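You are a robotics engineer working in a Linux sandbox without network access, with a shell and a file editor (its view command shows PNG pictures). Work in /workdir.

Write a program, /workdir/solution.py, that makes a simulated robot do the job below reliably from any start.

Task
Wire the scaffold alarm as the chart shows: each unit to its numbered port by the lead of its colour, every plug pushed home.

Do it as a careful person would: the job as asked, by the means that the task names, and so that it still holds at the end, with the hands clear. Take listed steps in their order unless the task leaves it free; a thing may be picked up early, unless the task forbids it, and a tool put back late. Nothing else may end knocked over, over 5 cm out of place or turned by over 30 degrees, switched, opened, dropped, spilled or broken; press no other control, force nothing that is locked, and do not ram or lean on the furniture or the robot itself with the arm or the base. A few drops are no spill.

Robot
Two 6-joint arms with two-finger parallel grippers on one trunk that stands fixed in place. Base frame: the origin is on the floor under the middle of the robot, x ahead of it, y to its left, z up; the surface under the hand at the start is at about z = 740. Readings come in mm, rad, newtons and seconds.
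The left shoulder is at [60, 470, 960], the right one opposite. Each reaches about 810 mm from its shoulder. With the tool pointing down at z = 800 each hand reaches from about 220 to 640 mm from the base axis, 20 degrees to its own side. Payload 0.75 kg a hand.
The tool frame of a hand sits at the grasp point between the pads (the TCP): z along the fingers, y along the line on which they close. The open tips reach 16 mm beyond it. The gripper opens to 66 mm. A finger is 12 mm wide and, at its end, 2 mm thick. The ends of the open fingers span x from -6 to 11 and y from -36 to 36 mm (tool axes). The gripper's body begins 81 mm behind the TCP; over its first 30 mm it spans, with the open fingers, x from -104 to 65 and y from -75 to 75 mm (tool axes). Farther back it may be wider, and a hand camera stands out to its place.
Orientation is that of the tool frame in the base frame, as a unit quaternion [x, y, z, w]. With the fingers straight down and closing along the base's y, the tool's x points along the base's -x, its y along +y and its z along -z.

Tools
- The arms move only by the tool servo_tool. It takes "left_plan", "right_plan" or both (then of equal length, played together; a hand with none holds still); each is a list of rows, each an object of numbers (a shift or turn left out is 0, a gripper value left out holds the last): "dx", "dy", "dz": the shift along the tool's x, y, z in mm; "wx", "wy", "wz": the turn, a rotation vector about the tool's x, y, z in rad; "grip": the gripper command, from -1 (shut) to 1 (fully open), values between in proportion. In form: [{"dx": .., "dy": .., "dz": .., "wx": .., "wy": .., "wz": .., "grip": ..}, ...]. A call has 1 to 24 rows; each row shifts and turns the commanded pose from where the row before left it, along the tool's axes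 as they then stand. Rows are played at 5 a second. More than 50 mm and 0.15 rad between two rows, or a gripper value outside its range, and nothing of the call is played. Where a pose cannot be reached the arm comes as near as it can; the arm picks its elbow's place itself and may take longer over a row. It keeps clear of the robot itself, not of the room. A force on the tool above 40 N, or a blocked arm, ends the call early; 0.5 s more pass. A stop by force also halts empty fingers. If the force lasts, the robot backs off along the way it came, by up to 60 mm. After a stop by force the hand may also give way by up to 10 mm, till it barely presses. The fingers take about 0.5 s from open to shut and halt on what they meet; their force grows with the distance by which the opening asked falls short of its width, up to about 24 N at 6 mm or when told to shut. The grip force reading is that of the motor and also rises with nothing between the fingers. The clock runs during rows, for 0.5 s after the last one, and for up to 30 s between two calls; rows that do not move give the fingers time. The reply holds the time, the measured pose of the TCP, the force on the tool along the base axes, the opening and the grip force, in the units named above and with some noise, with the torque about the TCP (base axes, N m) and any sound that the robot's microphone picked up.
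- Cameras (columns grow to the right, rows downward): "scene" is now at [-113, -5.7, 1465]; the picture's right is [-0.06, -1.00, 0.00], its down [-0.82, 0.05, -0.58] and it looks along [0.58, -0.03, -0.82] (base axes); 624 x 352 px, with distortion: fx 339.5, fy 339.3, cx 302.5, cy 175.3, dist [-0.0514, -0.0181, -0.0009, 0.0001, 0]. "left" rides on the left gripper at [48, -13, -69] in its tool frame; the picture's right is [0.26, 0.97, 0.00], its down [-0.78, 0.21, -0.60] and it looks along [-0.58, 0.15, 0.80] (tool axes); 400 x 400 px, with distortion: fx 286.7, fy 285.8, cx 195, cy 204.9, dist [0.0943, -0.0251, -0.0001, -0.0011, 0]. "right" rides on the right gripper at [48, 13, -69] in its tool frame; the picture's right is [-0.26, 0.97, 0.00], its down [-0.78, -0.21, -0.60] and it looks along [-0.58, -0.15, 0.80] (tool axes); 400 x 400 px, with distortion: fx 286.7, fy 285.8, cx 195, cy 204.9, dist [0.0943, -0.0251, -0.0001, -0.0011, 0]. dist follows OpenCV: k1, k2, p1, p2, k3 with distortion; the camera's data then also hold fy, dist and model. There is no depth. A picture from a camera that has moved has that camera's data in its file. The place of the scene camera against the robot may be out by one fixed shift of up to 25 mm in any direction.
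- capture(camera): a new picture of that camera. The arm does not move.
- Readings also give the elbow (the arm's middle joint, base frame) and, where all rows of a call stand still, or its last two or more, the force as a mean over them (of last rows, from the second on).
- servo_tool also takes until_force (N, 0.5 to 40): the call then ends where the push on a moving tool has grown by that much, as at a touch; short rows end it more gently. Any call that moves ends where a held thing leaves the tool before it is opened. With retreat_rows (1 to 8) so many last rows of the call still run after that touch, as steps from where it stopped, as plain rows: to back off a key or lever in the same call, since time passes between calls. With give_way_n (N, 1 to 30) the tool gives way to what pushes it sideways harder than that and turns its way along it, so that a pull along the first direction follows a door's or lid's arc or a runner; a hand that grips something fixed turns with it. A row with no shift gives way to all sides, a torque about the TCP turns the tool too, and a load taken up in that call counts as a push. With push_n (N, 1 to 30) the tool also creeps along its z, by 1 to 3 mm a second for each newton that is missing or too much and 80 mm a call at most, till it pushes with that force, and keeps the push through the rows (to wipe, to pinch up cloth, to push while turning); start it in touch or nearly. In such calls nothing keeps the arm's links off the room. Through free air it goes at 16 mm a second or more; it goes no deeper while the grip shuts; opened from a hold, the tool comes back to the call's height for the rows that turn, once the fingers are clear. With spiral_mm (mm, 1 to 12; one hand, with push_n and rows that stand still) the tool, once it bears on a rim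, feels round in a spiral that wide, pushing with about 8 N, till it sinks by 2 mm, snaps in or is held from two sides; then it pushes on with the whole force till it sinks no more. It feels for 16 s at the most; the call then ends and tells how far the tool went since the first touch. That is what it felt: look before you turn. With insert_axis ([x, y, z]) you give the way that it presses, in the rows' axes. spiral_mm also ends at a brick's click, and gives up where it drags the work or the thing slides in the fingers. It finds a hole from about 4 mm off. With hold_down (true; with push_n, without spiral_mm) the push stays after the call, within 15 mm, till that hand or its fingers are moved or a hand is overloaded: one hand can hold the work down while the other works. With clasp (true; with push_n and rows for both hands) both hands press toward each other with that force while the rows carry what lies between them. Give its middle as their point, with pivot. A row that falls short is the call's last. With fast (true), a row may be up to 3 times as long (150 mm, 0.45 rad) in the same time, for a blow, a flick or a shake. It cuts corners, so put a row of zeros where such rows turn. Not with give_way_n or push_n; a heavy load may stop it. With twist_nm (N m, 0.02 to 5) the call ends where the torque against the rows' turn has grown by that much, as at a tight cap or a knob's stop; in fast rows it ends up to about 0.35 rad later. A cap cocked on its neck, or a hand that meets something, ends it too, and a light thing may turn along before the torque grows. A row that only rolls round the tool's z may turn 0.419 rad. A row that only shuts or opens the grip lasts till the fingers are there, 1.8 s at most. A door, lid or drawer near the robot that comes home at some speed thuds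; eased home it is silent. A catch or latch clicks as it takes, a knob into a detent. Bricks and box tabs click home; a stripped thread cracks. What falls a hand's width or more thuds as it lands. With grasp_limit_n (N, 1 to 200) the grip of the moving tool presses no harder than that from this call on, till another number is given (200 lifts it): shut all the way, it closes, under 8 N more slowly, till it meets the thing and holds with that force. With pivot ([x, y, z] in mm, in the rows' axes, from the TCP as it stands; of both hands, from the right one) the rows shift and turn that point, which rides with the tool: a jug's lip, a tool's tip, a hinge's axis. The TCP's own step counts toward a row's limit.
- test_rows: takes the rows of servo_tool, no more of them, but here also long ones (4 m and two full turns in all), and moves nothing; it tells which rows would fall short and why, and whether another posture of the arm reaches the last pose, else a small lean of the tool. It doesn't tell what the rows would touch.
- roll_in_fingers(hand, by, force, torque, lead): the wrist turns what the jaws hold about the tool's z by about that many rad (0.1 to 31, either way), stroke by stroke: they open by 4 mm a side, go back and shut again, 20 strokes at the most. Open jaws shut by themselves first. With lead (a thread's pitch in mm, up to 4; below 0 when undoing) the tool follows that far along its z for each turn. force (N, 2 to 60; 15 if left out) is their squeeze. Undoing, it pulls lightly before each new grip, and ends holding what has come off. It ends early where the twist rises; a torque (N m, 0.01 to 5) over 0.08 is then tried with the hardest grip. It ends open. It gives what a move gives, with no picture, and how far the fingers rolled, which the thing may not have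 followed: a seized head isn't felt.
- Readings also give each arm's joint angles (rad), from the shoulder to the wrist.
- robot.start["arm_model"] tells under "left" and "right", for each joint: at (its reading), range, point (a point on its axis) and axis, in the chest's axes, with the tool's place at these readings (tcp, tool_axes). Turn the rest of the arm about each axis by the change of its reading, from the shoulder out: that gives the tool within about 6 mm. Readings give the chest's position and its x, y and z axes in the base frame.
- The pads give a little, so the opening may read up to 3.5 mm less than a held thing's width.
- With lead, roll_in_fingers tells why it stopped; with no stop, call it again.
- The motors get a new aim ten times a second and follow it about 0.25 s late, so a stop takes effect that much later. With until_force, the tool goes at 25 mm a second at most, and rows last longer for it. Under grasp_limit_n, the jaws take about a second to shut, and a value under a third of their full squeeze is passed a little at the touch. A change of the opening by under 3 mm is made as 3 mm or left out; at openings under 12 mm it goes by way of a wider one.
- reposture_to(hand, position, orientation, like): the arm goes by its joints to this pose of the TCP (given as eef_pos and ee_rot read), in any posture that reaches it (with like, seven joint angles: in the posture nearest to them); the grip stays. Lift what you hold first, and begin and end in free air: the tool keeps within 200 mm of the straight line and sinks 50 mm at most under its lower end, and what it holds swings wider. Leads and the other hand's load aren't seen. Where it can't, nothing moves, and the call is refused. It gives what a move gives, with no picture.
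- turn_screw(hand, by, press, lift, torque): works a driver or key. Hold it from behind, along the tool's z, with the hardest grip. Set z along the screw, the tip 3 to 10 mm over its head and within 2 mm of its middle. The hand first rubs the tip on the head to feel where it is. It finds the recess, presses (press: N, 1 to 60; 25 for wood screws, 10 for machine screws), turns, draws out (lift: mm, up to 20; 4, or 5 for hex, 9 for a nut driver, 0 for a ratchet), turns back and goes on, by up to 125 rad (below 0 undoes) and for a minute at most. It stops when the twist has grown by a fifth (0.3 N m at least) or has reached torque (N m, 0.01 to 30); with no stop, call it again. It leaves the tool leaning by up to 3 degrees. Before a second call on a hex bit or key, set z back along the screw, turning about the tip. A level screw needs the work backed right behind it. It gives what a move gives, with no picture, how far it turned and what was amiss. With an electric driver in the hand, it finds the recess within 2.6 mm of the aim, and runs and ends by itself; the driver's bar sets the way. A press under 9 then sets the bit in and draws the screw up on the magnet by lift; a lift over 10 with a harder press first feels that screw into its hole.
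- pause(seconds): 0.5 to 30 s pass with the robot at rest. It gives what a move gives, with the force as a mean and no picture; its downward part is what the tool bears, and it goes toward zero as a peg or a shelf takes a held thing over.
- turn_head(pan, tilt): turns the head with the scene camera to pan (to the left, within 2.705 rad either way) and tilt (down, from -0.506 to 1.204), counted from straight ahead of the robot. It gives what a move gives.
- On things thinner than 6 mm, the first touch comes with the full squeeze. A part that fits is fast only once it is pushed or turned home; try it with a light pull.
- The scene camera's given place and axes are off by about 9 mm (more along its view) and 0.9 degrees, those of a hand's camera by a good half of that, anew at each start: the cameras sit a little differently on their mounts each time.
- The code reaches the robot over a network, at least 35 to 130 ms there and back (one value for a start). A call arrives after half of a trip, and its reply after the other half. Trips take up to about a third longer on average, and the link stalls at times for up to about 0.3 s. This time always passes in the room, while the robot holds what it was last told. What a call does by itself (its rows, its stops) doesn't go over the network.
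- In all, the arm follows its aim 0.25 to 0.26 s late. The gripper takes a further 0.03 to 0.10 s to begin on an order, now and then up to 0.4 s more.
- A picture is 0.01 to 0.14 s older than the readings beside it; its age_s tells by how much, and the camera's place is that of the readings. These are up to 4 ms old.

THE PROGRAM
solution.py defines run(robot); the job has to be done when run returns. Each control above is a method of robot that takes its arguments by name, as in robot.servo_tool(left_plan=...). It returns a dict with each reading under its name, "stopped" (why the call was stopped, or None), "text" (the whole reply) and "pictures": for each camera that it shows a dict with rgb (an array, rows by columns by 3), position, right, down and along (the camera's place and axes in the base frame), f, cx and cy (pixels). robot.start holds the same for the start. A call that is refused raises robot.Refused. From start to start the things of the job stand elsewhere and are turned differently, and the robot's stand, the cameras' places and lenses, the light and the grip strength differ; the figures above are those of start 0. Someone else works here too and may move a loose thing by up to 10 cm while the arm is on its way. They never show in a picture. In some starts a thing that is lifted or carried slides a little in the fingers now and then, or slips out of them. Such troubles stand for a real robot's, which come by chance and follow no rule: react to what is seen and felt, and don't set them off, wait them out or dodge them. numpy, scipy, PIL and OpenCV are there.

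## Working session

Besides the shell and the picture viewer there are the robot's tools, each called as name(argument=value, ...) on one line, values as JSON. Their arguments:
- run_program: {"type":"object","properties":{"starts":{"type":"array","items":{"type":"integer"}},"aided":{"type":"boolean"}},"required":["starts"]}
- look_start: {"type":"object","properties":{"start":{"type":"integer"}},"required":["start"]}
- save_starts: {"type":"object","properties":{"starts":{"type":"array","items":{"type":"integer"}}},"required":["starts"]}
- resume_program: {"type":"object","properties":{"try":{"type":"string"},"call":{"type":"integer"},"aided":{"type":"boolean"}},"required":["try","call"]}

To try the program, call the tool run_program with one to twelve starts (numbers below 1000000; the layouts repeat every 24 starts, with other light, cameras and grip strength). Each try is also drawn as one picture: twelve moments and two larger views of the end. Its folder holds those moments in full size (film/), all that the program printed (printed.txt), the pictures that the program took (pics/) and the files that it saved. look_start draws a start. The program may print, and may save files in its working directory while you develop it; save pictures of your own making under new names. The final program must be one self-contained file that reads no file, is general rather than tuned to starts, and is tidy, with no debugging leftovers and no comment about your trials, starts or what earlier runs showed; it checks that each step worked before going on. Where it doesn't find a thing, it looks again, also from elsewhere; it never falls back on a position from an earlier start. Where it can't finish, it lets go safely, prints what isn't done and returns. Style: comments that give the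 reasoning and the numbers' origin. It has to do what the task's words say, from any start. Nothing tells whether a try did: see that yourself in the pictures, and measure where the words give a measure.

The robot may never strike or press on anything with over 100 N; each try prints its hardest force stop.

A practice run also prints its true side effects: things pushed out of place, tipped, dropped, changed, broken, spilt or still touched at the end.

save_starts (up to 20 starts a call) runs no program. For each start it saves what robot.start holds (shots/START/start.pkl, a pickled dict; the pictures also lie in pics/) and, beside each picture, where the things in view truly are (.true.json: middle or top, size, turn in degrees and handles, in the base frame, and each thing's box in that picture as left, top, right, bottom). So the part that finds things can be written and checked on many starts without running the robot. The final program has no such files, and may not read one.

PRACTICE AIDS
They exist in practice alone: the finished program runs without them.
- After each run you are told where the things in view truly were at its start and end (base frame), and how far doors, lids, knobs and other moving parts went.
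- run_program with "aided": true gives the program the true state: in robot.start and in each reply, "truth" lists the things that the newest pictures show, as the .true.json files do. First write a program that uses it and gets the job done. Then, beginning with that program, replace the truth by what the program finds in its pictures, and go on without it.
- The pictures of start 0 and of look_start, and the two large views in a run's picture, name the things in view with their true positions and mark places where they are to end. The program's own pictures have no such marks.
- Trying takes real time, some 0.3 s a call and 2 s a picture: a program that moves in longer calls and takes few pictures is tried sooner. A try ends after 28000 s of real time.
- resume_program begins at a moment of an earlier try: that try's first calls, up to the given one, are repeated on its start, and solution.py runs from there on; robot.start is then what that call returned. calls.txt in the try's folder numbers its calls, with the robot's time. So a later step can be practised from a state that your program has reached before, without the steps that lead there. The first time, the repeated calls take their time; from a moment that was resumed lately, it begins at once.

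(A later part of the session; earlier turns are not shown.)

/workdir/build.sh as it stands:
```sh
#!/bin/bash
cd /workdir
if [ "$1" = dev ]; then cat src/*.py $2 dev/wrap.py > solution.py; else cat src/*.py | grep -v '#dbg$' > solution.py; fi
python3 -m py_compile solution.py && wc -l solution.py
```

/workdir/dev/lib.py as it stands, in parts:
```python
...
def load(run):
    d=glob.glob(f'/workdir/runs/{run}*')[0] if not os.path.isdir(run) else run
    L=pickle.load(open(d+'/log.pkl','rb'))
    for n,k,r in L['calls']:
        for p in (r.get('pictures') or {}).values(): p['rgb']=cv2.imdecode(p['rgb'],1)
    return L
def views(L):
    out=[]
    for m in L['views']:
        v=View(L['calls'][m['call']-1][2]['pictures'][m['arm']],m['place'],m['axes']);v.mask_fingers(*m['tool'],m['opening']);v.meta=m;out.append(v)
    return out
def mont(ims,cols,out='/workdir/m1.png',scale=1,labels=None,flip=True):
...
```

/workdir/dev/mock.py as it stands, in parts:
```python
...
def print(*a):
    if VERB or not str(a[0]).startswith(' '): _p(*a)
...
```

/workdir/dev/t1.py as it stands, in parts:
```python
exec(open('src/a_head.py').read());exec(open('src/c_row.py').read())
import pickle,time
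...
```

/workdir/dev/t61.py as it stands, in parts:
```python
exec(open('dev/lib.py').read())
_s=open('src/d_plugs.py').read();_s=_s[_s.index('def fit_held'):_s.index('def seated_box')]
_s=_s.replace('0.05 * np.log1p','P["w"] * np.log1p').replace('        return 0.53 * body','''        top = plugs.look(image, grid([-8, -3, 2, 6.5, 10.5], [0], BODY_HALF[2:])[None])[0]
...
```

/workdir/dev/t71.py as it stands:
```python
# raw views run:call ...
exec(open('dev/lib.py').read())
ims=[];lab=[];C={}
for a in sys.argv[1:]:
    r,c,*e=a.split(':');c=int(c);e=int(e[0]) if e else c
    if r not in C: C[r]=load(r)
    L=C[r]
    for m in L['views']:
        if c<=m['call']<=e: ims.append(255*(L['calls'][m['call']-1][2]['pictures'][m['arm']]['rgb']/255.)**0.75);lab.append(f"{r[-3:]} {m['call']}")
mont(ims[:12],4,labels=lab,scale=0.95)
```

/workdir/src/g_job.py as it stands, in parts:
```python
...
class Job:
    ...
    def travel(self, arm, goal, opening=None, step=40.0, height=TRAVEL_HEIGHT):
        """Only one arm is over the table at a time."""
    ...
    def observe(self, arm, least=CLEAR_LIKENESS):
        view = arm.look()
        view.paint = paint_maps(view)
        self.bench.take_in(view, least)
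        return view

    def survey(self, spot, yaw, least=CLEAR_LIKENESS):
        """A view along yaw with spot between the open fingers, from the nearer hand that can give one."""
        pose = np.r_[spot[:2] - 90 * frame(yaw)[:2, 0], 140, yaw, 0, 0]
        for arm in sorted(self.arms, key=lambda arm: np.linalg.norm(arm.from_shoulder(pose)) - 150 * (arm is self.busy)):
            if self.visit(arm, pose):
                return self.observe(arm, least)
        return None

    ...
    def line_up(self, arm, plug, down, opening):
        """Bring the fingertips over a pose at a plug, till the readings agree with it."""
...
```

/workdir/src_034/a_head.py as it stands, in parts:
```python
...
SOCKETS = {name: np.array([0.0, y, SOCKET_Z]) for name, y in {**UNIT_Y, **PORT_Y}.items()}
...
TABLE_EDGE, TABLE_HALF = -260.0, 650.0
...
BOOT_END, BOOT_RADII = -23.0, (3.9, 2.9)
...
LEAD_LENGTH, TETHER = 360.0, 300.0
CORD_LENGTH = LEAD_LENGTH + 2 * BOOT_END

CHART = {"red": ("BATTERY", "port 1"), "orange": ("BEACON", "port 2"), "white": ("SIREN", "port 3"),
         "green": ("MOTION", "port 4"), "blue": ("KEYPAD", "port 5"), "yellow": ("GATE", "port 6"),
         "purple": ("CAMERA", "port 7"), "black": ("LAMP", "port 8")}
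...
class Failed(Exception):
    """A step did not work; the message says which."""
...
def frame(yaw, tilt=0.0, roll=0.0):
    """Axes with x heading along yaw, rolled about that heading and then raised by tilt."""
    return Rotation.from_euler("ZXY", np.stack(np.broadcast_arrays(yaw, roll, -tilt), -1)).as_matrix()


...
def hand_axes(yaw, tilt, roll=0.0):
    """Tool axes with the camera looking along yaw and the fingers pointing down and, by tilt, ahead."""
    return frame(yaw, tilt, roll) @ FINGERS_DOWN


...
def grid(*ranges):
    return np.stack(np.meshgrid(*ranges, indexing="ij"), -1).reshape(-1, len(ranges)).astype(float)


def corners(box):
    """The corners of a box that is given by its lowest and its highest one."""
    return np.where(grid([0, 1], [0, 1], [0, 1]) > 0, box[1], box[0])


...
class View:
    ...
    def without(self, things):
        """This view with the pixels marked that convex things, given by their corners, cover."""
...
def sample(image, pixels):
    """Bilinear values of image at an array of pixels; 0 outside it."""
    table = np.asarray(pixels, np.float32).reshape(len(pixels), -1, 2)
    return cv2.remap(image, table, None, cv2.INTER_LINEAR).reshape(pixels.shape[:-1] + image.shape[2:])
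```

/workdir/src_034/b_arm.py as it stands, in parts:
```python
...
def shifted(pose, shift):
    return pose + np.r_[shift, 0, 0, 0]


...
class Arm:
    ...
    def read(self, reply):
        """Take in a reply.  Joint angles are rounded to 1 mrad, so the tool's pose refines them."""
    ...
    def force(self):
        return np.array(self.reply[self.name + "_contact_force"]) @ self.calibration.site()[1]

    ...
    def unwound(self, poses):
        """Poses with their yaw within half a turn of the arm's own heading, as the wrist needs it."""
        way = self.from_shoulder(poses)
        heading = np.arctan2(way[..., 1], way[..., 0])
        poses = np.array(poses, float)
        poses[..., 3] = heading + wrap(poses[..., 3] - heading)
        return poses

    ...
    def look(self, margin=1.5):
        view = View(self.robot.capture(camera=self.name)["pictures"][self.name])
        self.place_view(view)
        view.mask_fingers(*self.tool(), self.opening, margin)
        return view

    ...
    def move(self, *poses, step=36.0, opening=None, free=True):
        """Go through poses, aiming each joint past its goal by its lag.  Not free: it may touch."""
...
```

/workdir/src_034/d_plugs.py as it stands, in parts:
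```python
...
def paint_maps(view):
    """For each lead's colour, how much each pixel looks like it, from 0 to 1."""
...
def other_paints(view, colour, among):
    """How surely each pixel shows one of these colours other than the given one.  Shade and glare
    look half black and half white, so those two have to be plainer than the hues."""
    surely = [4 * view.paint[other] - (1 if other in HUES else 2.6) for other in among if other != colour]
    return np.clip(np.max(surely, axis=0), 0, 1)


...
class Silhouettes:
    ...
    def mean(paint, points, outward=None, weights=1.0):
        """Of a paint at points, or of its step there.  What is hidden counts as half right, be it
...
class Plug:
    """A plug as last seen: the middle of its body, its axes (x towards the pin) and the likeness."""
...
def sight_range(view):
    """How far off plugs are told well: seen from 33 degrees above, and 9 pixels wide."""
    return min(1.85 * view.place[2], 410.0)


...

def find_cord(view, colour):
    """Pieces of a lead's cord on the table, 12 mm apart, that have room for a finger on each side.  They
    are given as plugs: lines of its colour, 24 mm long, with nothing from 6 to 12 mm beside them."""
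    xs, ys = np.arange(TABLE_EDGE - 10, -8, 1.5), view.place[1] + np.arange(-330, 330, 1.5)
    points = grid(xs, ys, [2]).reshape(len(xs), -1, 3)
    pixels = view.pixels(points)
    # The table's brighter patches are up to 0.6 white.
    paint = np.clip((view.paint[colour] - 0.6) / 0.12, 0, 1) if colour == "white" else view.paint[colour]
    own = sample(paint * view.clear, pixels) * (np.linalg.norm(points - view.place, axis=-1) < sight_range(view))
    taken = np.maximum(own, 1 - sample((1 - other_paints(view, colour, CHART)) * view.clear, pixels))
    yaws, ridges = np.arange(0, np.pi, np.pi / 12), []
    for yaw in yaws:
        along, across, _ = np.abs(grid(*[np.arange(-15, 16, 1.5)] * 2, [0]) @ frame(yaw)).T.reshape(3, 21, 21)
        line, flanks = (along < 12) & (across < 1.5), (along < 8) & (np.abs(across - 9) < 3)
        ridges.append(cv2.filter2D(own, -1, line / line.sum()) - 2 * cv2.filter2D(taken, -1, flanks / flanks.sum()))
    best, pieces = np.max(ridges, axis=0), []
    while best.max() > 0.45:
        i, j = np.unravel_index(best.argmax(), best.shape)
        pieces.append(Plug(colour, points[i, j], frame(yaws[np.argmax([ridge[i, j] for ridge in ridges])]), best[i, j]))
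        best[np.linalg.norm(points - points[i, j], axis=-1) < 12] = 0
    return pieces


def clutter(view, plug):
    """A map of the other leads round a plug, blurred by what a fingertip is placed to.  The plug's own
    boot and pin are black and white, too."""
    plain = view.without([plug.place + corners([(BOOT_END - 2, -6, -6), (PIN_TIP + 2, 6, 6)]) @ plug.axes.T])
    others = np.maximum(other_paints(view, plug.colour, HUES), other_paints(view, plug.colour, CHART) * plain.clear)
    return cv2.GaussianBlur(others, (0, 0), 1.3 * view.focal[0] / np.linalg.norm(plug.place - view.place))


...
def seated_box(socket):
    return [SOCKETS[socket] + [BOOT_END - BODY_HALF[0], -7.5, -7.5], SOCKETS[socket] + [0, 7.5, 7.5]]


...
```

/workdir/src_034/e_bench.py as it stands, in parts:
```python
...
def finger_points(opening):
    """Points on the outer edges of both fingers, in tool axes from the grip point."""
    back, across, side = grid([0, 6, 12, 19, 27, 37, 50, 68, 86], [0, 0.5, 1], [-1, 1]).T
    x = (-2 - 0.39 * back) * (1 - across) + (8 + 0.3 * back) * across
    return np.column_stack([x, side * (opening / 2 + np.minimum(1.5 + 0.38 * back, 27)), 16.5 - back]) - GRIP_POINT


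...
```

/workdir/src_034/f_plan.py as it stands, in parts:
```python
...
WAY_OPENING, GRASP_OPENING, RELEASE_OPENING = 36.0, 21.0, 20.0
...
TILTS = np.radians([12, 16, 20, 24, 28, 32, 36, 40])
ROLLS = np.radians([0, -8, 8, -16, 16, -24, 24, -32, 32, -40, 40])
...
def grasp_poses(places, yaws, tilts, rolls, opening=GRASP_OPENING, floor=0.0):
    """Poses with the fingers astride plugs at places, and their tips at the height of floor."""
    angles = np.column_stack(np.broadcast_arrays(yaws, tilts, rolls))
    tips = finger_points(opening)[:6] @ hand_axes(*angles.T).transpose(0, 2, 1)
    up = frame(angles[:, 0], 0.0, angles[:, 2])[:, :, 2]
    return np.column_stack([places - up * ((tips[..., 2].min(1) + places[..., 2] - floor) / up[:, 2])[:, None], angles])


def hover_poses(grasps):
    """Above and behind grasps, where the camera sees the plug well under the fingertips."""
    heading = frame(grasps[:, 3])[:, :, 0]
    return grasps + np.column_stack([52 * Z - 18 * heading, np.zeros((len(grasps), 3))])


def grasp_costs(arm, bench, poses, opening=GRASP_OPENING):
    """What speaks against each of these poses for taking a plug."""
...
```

```bash
cd /workdir && cat > /tmp/code.py <<'E'
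plug = Plug('purple', np.array([-12.8, -35.1, 6.2]), frame(np.radians(83)))
yaws, tilts, rolls = grid(np.radians(np.arange(-180, 180, 15)), [0, *TILTS[::2]], ROLLS).T
poses = grasp_poses(plug.place, yaws, tilts, rolls, 0.0, 12.4)
tips = finger_points(0.0)[:6] @ hand_axes(yaws, tilts, rolls).transpose(0, 2, 1)
w = np.exp(-(tips[..., 2] - tips[..., 2].min(1, keepdims=True)) / 0.5)
low = (tips * w[..., None]).sum(1) / w.sum(1)[:, None]
poses[:, :3] = plug.place + 6.2 * Z - low
costs = grasp_costs(arm, job.bench, poses, 0.0) + (rolls / 0.6) ** 2
for i in np.argsort(costs)[:6]: print('opt', costs[i].round(2), poses[i, :3].round(1), np.degrees(poses[i, 3:]).round())
pose = arm.unwound(poses[costs.argmin()])
job.travel(arm, hover_poses(pose[None])[0], WAY_OPENING)
arm.look()
job.line_up(arm, plug, pose, 0.0)
free = arm.force()[2]
for gap in (8, 3, -1, -4):
    arm.move(shifted(pose, gap * Z), step=8, free=gap > 5)
    print('down', gap, (arm.pose() - pose)[:3].round(1), arm.force().round())
arm.look()
for dx in (-15, -30, -60):
    arm.move(shifted(pose, -4 * Z + dx * X), step=6, free=False)
    print('raked', dx, (arm.pose() - pose)[:3].round(1), arm.force().round())
arm.move(shifted(arm.pose(), 50 * Z - 15 * X), opening=36.0)
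job.observe(arm)
job.survey(np.array([-60, -35.0]), -np.pi / 2)
print('loose', [(p.place.round(), np.degrees(p.yaw).round()) for p in job.bench.loose['purple']])
raise Failed('test over')
E
python dev/snap.py 034_start1208 126 "$(cat /tmp/code.py)"; ls runs | grep 1208
```

```text
2184 solution.py
[92] Trying again: stopped in row 20 (right hand): the held thing left the tool; the commanded pose is now the measured one
[126] Trying again: the purple plug can't be taken where it lies
[126] cpu 35 pics 31
034_start1208
```

resume_program(try="034_start1208", call=126)

```text
start 1208: the program ran to its end; ended at 289 s after 18 calls; force stops 0; side effects: none; picture: runs/035_start1208/film.png
truly, at the start (base frame, mm): red lead middle [437.0, 234.0, 743.0]; red plug middle [447.0, 415.0, 746.0], turned -48.0 degrees; red plug middle [426.0, 52.0, 746.0], turned -46.0 degrees; white lead middle [336.0, 204.0, 743.0]; white plug middle [321.0, 386.0, 746.0], turned -40.0 degrees; white plug middle [351.0, 23.0, 746.0], turned -43.0 degrees; orange lead middle [511.0, 292.0, 743.0]; orange plug middle [524.0, 473.0, 746.0], turned -49.0 degrees; orange plug middle [497.0, 110.0, 746.0], turned -50.0 degrees; blue lead middle [385.0, 225.0, 743.0]; blue plug middle [374.0, 406.0, 746.0], turned -41.0 degrees; blue plug middle [395.0, 43.0, 746.0], turned -43.0 degrees; green lead middle [414.0, -306.0, 743.0]; green plug middle [406.0, -124.0, 746.0], turned -42.0 degrees; green plug middle [422.0, -487.0, 746.0], turned -45.0 degrees; purple lead middle [525.0, -171.0, 743.0]
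truly, at the end (base frame, mm): red lead middle [437.0, 234.0, 743.0]; red plug middle [447.0, 415.0, 746.0], turned -48.0 degrees; red plug middle [426.0, 52.0, 746.0], turned -46.0 degrees; white lead middle [336.0, 204.0, 743.0]; white plug middle [321.0, 386.0, 746.0], turned -40.0 degrees; white plug middle [351.0, 23.0, 746.0], turned -43.0 degrees; orange lead middle [511.0, 292.0, 743.0]; orange plug middle [524.0, 473.0, 746.0], turned -49.0 degrees; orange plug middle [497.0, 110.0, 746.0], turned -50.0 degrees; blue lead middle [385.0, 225.0, 743.0]; blue plug middle [374.0, 406.0, 746.0], turned -41.0 degrees; blue plug middle [395.0, 43.0, 746.0], turned -43.0 degrees; green lead middle [414.0, -306.0, 743.0]; green plug middle [406.0, -124.0, 746.0], turned -40.0 degrees; green plug middle [422.0, -487.0, 746.0], turned -45.0 degrees; purple lead middle [477.0, -175.0, 771.0]
[17] Giving up: test over
[18] Not done: red into BATTERY, red into port 1, orange into BEACON, orange into port 2, white into SIREN, white i
[18] cpu 3 pics 4
```

```bash
cd /workdir && cat runs/035_start1208/dbg.txt | cut -c1-150; python dev/t71.py 035_start1208:0:30
```

```text
[0] opt 0.63 [-12.8 -35.1  21.7] [15. 36.  0.]
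[0] opt 0.66 [-14.  -33.5  21.5] [ 75.  28. -16.]
[0] opt 0.7 [-13.6 -32.4  21.2] [ 75.  20. -16.]
[0] opt 0.72 [-13.1 -34.5  21.7] [30. 36. -8.]
[0] opt 0.73 [-13.5 -33.2  21.5] [ 60.  28. -16.]
[0] opt 0.74 [-12.8 -35.8  21.7] [ 0. 36.  8.]
[4]    above 17 [ 0.5 -0.5 16.7]
[5] down 8 [0.8 0.7 9.4] [-5. -7.  4.]
[6] down 3 [0.9 0.6 3.7] [-6. -7.  3.]
[7] down -1 [0.7 1.  1.8] [-11. -13.   6.]
[8] down -4 [1.8 1.8 1.7] [3. 3. 9.]
[10] raked -15 [-14.7   1.5  -1.2] [11. 13. -6.]
[11] raked -30 [-29.1   2.2  -1.5] [11. 12. -6.]
[12] raked -60 [-57.9   2.   -0.9] [ 8. 12. -6.]
[17] loose [(array([-14., -33.,   6.]), np.float64(84.0))]
[17] Giving up: test over
[18] Not done: red into BATTERY, red into port 1, orange into BEACON, orange into port 2, white into SIREN, white into port 3, green into MOTION, gree
[18] cpu 3 pics 4
```

View /workdir/m1.png

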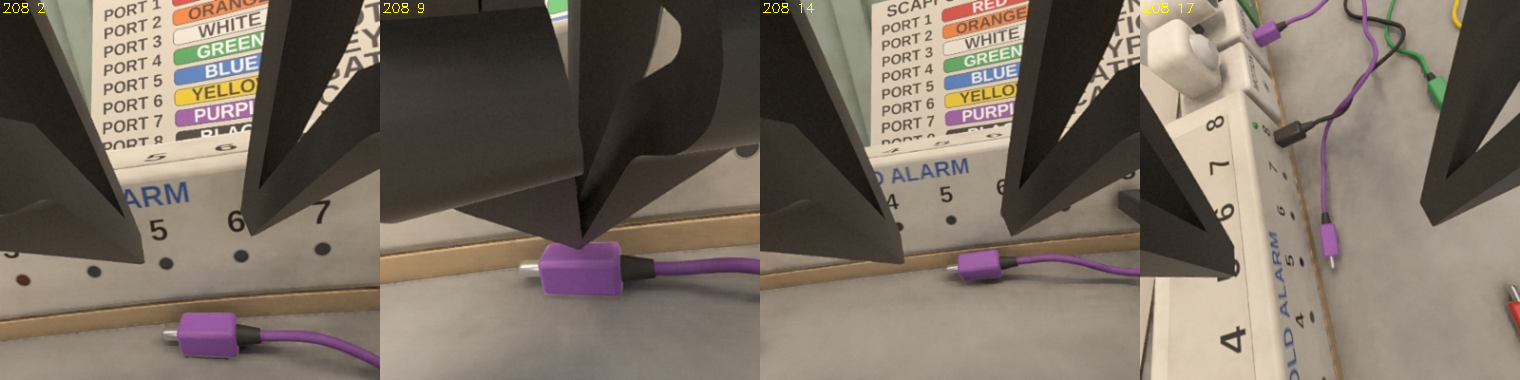

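```bash
cd /workdir && python - <<'E'
p='src/d_plugs.py';s=open(p).read()
a=s.index("def find_cord(view, colour):");b=s.index("def clutter(view, plug):")
s=s[:a]+'''def cord_paint(view, colour):
    """The table's brighter patches are up to 0.6 white, and as thin as a cord in places."""
    return np.clip((view.paint[colour] - 0.6) / 0.12, 0, 1) if colour == "white" else view.paint[colour]


def find_cord(view, colour):
    """Pieces of a lead's cord, 12 mm apart, that have room for a finger on each side.  They are given
    as plugs on the table: lines of its colour, 24 mm long, with nothing from 6 to 12 mm beside them."""
    xs, ys = np.arange(TABLE_EDGE - 10, -8, 1.5), view.place[1] + np.arange(-330, 330, 1.5)
    points = grid(xs, ys, [CORD_RADIUS]).reshape(len(xs), -1, 3)
    pixels = view.pixels(points)
    own = sample(cord_paint(view, colour) * view.clear, pixels) * (np.linalg.norm(points - view.place, axis=-1) < sight_range(view))
    taken = np.maximum(own, 1 - sample((1 - other_paints(view, colour, CHART)) * view.clear, pixels))
    yaws, ridges = np.arange(0, np.pi, np.pi / 12), []
    for yaw in yaws:
        along, across, _ = np.abs(grid(*[np.arange(-15, 16, 1.5)] * 2, [0]) @ frame(yaw)).T.reshape(3, 21, 21)
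        line, flanks = (along < 12) & (across < 1.5), (along < 8) & (np.abs(across - 9) < 3)
        ridges.append(cv2.filter2D(own, -1, line / line.sum()) - 2 * cv2.filter2D(taken, -1, flanks / flanks.sum()))
    best, pieces = np.max(ridges, axis=0), []
    while best.max() > 0.45:
        i, j = np.unravel_index(best.argmax(), best.shape)
        pieces.append(Plug(colour, points[i, j], frame(yaws[np.argmax([ridge[i, j] for ridge in ridges])]), best[i, j]))
        best[np.linalg.norm(points - points[i, j], axis=-1) < 12] = 0
    return pieces


def lies_flat(piece, views):
    """Whether a piece of cord shows within 4 mm of its place in all views that take it in, two at
    least.  One that arches over the table seems to be somewhere else in each."""
    points = piece.place + (grid([-8, -4, 0, 4, 8], np.arange(-4, 5), [0]) @ piece.axes.T).reshape(5, -1, 3)
    shares = [sample(cord_paint(view, piece.colour), view.pixels(points)).max(1).mean()
              for view in views if sample(view.clear, view.pixels(points)).min() > 0.5]
    return len(shares) > 1 and min(shares) > 0.35


def boot_pieces(plug):
    """Places at which to take a plug by the end of its boot, or just behind it."""
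    return [Plug(plug.colour, plug.place + plug.axes @ offset, plug.axes) for offset in grid([BOOT_END + 1, BOOT_END - 7], [-2, 0, 2], [0])]


'''+s[b:]
open(p,'w').write(s)

p='src/a_head.py';s=open(p).read()
s=s.replace("CORD_LENGTH = LEAD_LENGTH + 2 * BOOT_END\n","CORD_LENGTH, CORD_RADIUS = LEAD_LENGTH + 2 * BOOT_END, 2.0\n")
s=s.replace('''
CHART = {"red"''','''
# The wiring chart that stands behind the row: the unit and the port that each lead joins.
CHART = {"red"''')
open(p,'w').write(s)
E
cat > dev/t80.py <<'E'
# flat check: t80.py run:colour:call,call,...
exec(open('dev/lib.py').read())
ims=[];lab=[];C={}
for a in sys.argv[1:]:
    r,col,cs=a.split(':')
    if r not in C: C[r]=views(load(r))
    V=[]
    for c in map(int,cs.split(',')):
        v=[v for v in C[r] if v.meta['call']>=c][0];v.paint=paint_maps(v);V.append(v.without(corners(seated_box(s)) for s in SOCKETS))
    for v in V:
        P=find_cord(v,col);im=(255*(np.clip(v.rgb,0,255)/255.)**0.8).astype(np.uint8)
        F=[lies_flat(p,V) for p in P]
        for p,f in zip(P,F):
            q=v.pixels(p.place+np.outer([-4,4],p.axes[:,1]));cv2.line(im,tuple(q[0].astype(int).tolist()),tuple(q[1].astype(int).tolist()),(0,255,255) if f else (255,0,0),2 if f else 1)
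        ims.append(im);lab.append(f"{r[-3:]} {v.meta['call']} {col} {sum(F)}/{len(P)}")
mont(ims,4,labels=lab)
E
./build.sh dev; cat dev/lib.py | head -30; ls runs | grep -e ^03[0-3]; grep -h DRAG runs/03[0-3]*/dbg.txt | cut -c1-120
```

```text
2181 solution.py
import glob,pickle,numpy as np,time,sys,os
np.set_printoptions(precision=2,suppress=True,linewidth=170)
exec(''.join(open(f).read() for f in sorted(glob.glob('/workdir/src/*.py'))))
def load(run):
    d=glob.glob(f'/workdir/runs/{run}*')[0] if not os.path.isdir(run) else run
    L=pickle.load(open(d+'/log.pkl','rb'))
    for n,k,r in L['calls']:
        for p in (r.get('pictures') or {}).values(): p['rgb']=cv2.imdecode(p['rgb'],1)
    return L
def views(L):
    out=[]
    for m in L['views']:
        v=View(L['calls'][m['call']-1][2]['pictures'][m['arm']],m['place'],m['axes']);v.mask_fingers(*m['tool'],m['opening']);v.meta=m;out.append(v)
    return out
def mont(ims,cols,out='/workdir/m1.png',scale=1,labels=None,flip=True):
    R=[]
    for i,im in enumerate(ims):
        im=np.clip(im,0,255).astype(np.uint8)
        if im.ndim==2: im=np.dstack([im]*3)
        im=im[...,::-1].copy()
        if flip: im=im[::-1,::-1].copy()
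        if scale!=1: im=cv2.resize(im,None,fx=scale,fy=scale,interpolation=cv2.INTER_CUBIC if scale>1 else cv2.INTER_AREA)
        if labels is not None: cv2.putText(im,str(labels[i]),(2,12),0,0.45,(0,255,255),1)
        R.append(im)
    H=max(i.shape[0] for i in R);W=max(i.shape[1] for i in R)
    M=np.zeros(((len(R)+cols-1)//cols*H,cols*W,3),np.uint8)
    for k,i in enumerate(R): M[k//cols*H:k//cols*H+i.shape[0],k%cols*W:k%cols*W+i.shape[1]]=i
    cv2.imwrite(out,M)
def draw(im,view,place,axes,col=(255,0,255),s=1):
    C=grid([-1,1],[-1,1],[-1,1])*BODY_HALF
030_start983
031_start983
032_start983
033_start983
[11] DRAG yellow [-301. -354.    2.] 47 [-238. -354.    2.] 0 right 1.82 [180.  20.   0.] to [-115. -324.]
[189] DRAG yellow [-302. -340.    2.] 52 [-220. -335.    2.] 0 right 2.15 [180.  20.   0.] to [-115. -245.]
[305] DRAG yellow [-302. -315.    2.] 52 [-224. -334.    2.] 0 right 2.22 [180.  20.   0.] to [-115. -214.]
[500] DRAG yellow [-302. -335.    2.] 49 [-224. -328.    2.] 0 right 2.11 [180.  20.   0.] to [-115. -238.]
[11] DRAG yellow [-302. -354.    2.] 47 [-232. -346.    2.] 0 right 5.15 [180.  12.   0.] to [-115. -136.]
[11] DRAG yellow [-301. -354.    2.] 46 [-232. -346.    2.] 0 right 4.58 [180.  12.   0.] to [ -80. -136.] 96
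```

```bash
cd /workdir && sed -i 's/The table.s brighter patches are up to 0.6 white, and as thin as a cord in places\./How much each pixel looks like a cord of that colour.  The table'"'"'s brighter patches are up to 0.6 white./' src/d_plugs.py && python - <<'E'
exec(open('/workdir/dev/lib.py').read())
for r,a,b in (('034_start1208',126,145),('034_start1208',246,262),('033_start983',0,16)):
    print(r,[(m['call'],m['place'].round().tolist(),round(np.degrees(np.arctan2(m['axes'][1,2],m['axes'][0,2])))) for m in load(r)['views'] if a<=m['call']<=b])
E
python dev/t80.py 034_start1208:purple:128,132,138,170 034_start1208:purple:248,251,254,257 033_start983:yellow:1,4,7,10
```

```text
034_start1208 [(126, [-105.0, -65.0, 107.0], 27), (129, [-75.0, 27.0, 221.0], -68), (132, [-71.0, -178.0, 212.0], 77), (135, [-157.0, -121.0, 220.0], -104), (138, [-177.0, -387.0, 219.0], 75), (142, [-62.0, -60.0, 135.0], -120)]
034_start1208 [(246, [-202.0, -126.0, 218.0], -15), (248, [-69.0, 16.0, 218.0], -74), (251, [-70.0, -192.0, 216.0], 74), (254, [-159.0, -122.0, 219.0], -104), (257, [-184.0, -386.0, 222.0], 75), (260, [-155.0, -114.0, 134.0], -15)]
033_start983 [(2, [-186.0, -319.0, 213.0], -105), (5, [-207.0, -588.0, 213.0], 75), (8, [-160.0, -187.0, 212.0], -105), (11, [-181.0, -454.0, 211.0], 75), (14, [-155.0, -355.0, 122.0], 168)]
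```

View /workdir/m1.png

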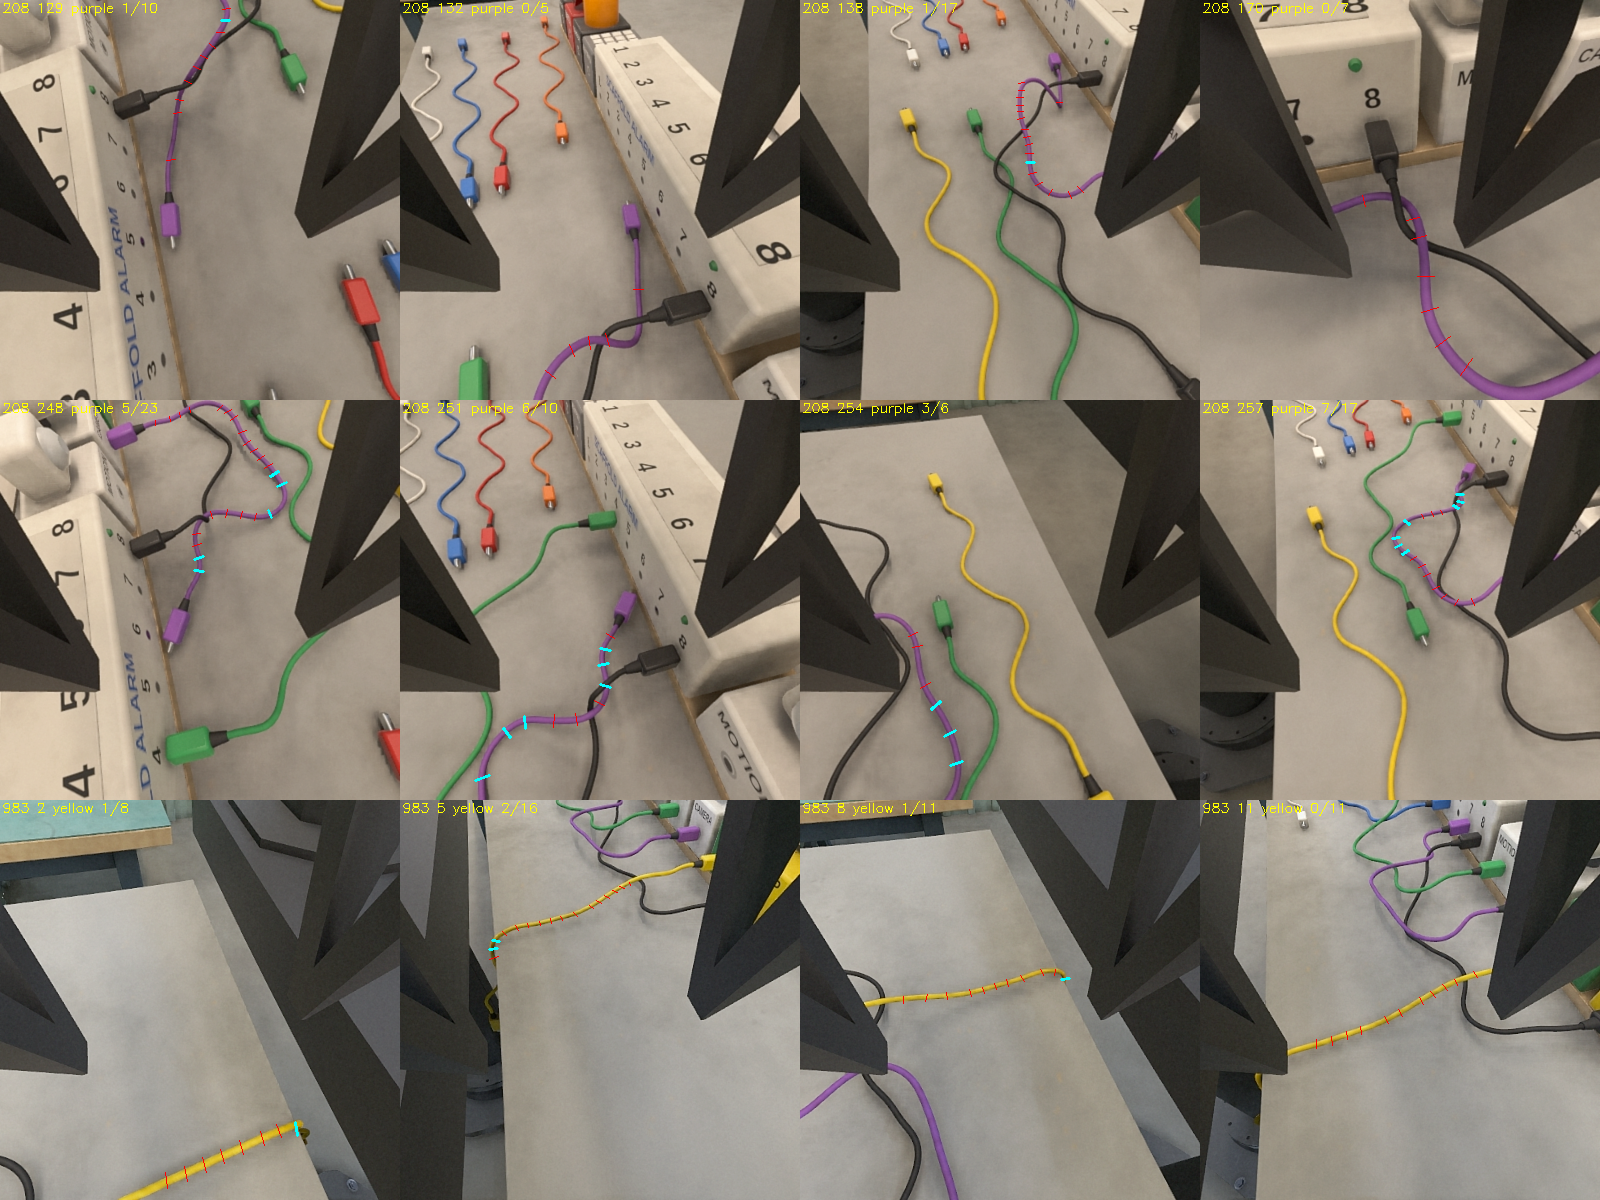

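```bash
cd /workdir && python - <<'E'
p='src/d_plugs.py';s=open(p).read()
a=s.index("def cord_paint(view, colour):");b=s.index("def boot_pieces(plug):")
s=s[:a]+'''def cord_lines(view, paint, colour):
    """Places and yaws, 12 mm apart, at which a cord seems to lie with room for a finger on each side:
    lines of its paint on the table, 24 mm long, with nothing from 6 to 12 mm beside them."""
    xs, ys = np.arange(TABLE_EDGE - 10, -8, 1.5), view.place[1] + np.arange(-330, 330, 1.5)
    points = grid(xs, ys, [CORD_RADIUS]).reshape(len(xs), -1, 3)
    pixels = view.pixels(points)
    own = sample(paint * view.clear, pixels) * (np.linalg.norm(points - view.place, axis=-1) < sight_range(view))
    taken = np.maximum(own, 1 - sample((1 - other_paints(view, colour, CHART)) * view.clear, pixels))
    yaws, ridges = np.arange(0, np.pi, np.pi / 12), []
    for yaw in yaws:
        along, across, _ = np.abs(grid(*[np.arange(-15, 16, 1.5)] * 2, [0]) @ frame(yaw)).T.reshape(3, 21, 21)
        line, flanks = (along < 12) & (across < 1.5), (along < 8) & (np.abs(across - 9) < 3)
        ridges.append(cv2.filter2D(own, -1, line / line.sum()) - 2 * cv2.filter2D(taken, -1, flanks / flanks.sum()))
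    best = np.max(ridges, axis=0)
    while best.max() > 0.45:
        i, j = np.unravel_index(best.argmax(), best.shape)
        yield points[i, j], yaws[np.argmax([ridge[i, j] for ridge in ridges])]
        best[np.linalg.norm(points - points[i, j], axis=-1) < 12] = 0


def find_cord(views, colour):
    """Pieces of a lead's cord that a hand may take, given as plugs.  A stiff cord arches over the table,
    so each is moved up its line of sight to where all views that take it in, three at least, show it."""
    # The table's brighter patches are up to 0.6 white.
    paints = [np.clip((view.paint[colour] - 0.6) / 0.12, 0, 1) if colour == "white" else view.paint[colour] for view in views]
    # The views agree to 2 pixels.
    widened = [cv2.GaussianBlur(cv2.dilate(paint, np.ones((3, 3))), (0, 0), 1.0) for paint in paints]
    heights, pieces = np.arange(CORD_RADIUS, 80), []
    for view, paint in zip(views, paints):
        for place, yaw in cord_lines(view, paint, colour):
            places = view.place + np.outer((heights - view.place[2]) / (place[2] - view.place[2]), place - view.place)
            seen = np.array([sample(other.clear, other.pixels(places)) > 0.9 for other in views])
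            shown = np.array([sample(image, other.pixels(places)) for other, image in zip(views, widened)])
            fit = np.where(seen, shown, 1).min(0) * (seen.sum(0) >= 3)
            if fit.max() > 0.3:
                pieces.append(Plug(colour, places[fit.argmax()], frame(yaw), fit.max()))
    return pieces


'''+s[b:]
open(p,'w').write(s)
E
cat > dev/t80.py <<'E'
# cord triangulation: t80.py run:colour:call,call,...
exec(open('dev/lib.py').read())
ims=[];lab=[];C={}
for a in sys.argv[1:]:
    r,col,cs=a.split(':')
    if r not in C: C[r]=views(load(r))
    V=[]
    for c in map(int,cs.split(',')):
        v=[v for v in C[r] if v.meta['call']>=c][0];v.paint=paint_maps(v);V.append(v.without(corners(seated_box(s)) for s in SOCKETS))
    t=time.time();P=find_cord(V[:4],col);print(a,len(P),round(time.time()-t,2),sorted([(int(p.place[0]),int(p.place[1]),int(p.place[2])) for p in P],key=lambda q:q[0 if col=='yellow' else 1]))
    for v in V[-2:]:
        im=(255*(np.clip(v.rgb,0,255)/255.)**0.8).astype(np.uint8)
        for p in P:
            q=v.pixels(p.place+np.outer([-4,4],p.axes[:,1]));cv2.line(im,tuple(q[0].astype(int).tolist()),tuple(q[1].astype(int).tolist()),(0,255,255),1)
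        ims.append(im);lab.append(f"{r[-3:]} {v.meta['call']} {col}")
mont(ims,3,labels=lab)
E
python dev/t80.py 034_start1208:purple:128,132,135,138,142,157 034_start1208:purple:248,251,246,257,260,272 033_start983:yellow:1,4,7,10,14
```

```text
034_start1208:purple:128,132,135,138,142,157 29 0.35 [(-98, -191, 9), (-104, -185, 37), (-97, -181, 16), (-96, -181, 12), (-97, -179, 16), (-98, -177, 19), (-99, -172, 25), (-101, -170, 34), (-103, -168, 45), (-102, -167, 35), (-101, -162, 39), (-100, -157, 43), (-100, -156, 48), (-99, -152, 48), (-95, -145, 51), (-91, -142, 54), (-94, -141, 56), (-85, -135, 52), (-80, -135, 52), (-71, -132, 46), (-77, -131, 50), (-46, -130, 16), (-59, -130, 33), (-61, -130, 37), (-70, -129, 44), (-41, -125, 8), (-34, -111, 2), (-28, -95, 4), (-24, -87, 2)]
034_start1208:purple:248,251,246,257,260,272 54 0.43 [(-118, -223, 16), (-119, -221, 17), (-119, -216, 15), (-119, -211, 16), (-120, -209, 14), (-121, -205, 14), (-123, -199, 13), (-124, -196, 12), (-126, -193, 11), (-126, -190, 10), (-129, -184, 9), (-130, -181, 8), (-131, -181, 8), (-132, -172, 5), (-133, -171, 8), (-134, -169, 5), (-134, -164, 12), (-134, -160, 3), (-135, -157, 2), (-134, -156, 3), (-73, -144, 19), (-62, -144, 23), (-67, -143, 20), (-78, -142, 18), (-63, -142, 23), (-77, -142, 18), (-80, -141, 17), (-87, -140, 15), (-87, -140, 16), (-56, -139, 21), (-89, -138, 14), (-91, -137, 13), (-121, -136, 3), (-119, -135, 3), (-96, -135, 11), (-99, -134, 10), (-114, -133, 5), (-102, -133, 9), (-107, -133, 7), (-111, -133, 6), (-114, -133, 4), (-50, -132, 18), (-51, -131, 19), (-49, -127, 14), (-48, -124, 17), (-48, -122, 17), (-44, -113, 15), (-46, -112, 17), (-46, -109, 17), (-45, -104, 14), (-43, -100, 13), (-41, -99, 12), (-35, -90, 12), (-34, -88, 10)]
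033_start983:yellow:1,4,7,10,14 42 0.4 [(-259, -341, 2), (-257, -345, 5), (-255, -345, 6), (-249, -345, 10), (-247, -345, 12), (-241, -345, 14), (-236, -344, 15), (-233, -343, 15), (-229, -344, 16), (-222, -341, 15), (-218, -341, 15), (-217, -342, 14), (-215, -343, 14), (-209, -340, 14), (-206, -341, 14), (-202, -341, 14), (-202, -340, 14), (-198, -340, 15), (-195, -339, 14), (-191, -340, 15), (-191, -339, 14), (-187, -338, 15), (-184, -338, 15), (-180, -338, 15), (-180, -337, 14), (-172, -337, 16), (-169, -338, 16), (-168, -336, 16), (-163, -335, 17), (-153, -334, 20), (-151, -334, 21), (-149, -333, 21), (-144, -332, 23), (-135, -331, 27), (-134, -331, 28), (-134, -331, 28), (-126, -330, 31), (-124, -330, 31), (-119, -329, 34), (-118, -329, 33), (-114, -329, 35), (-110, -328, 36)]
```

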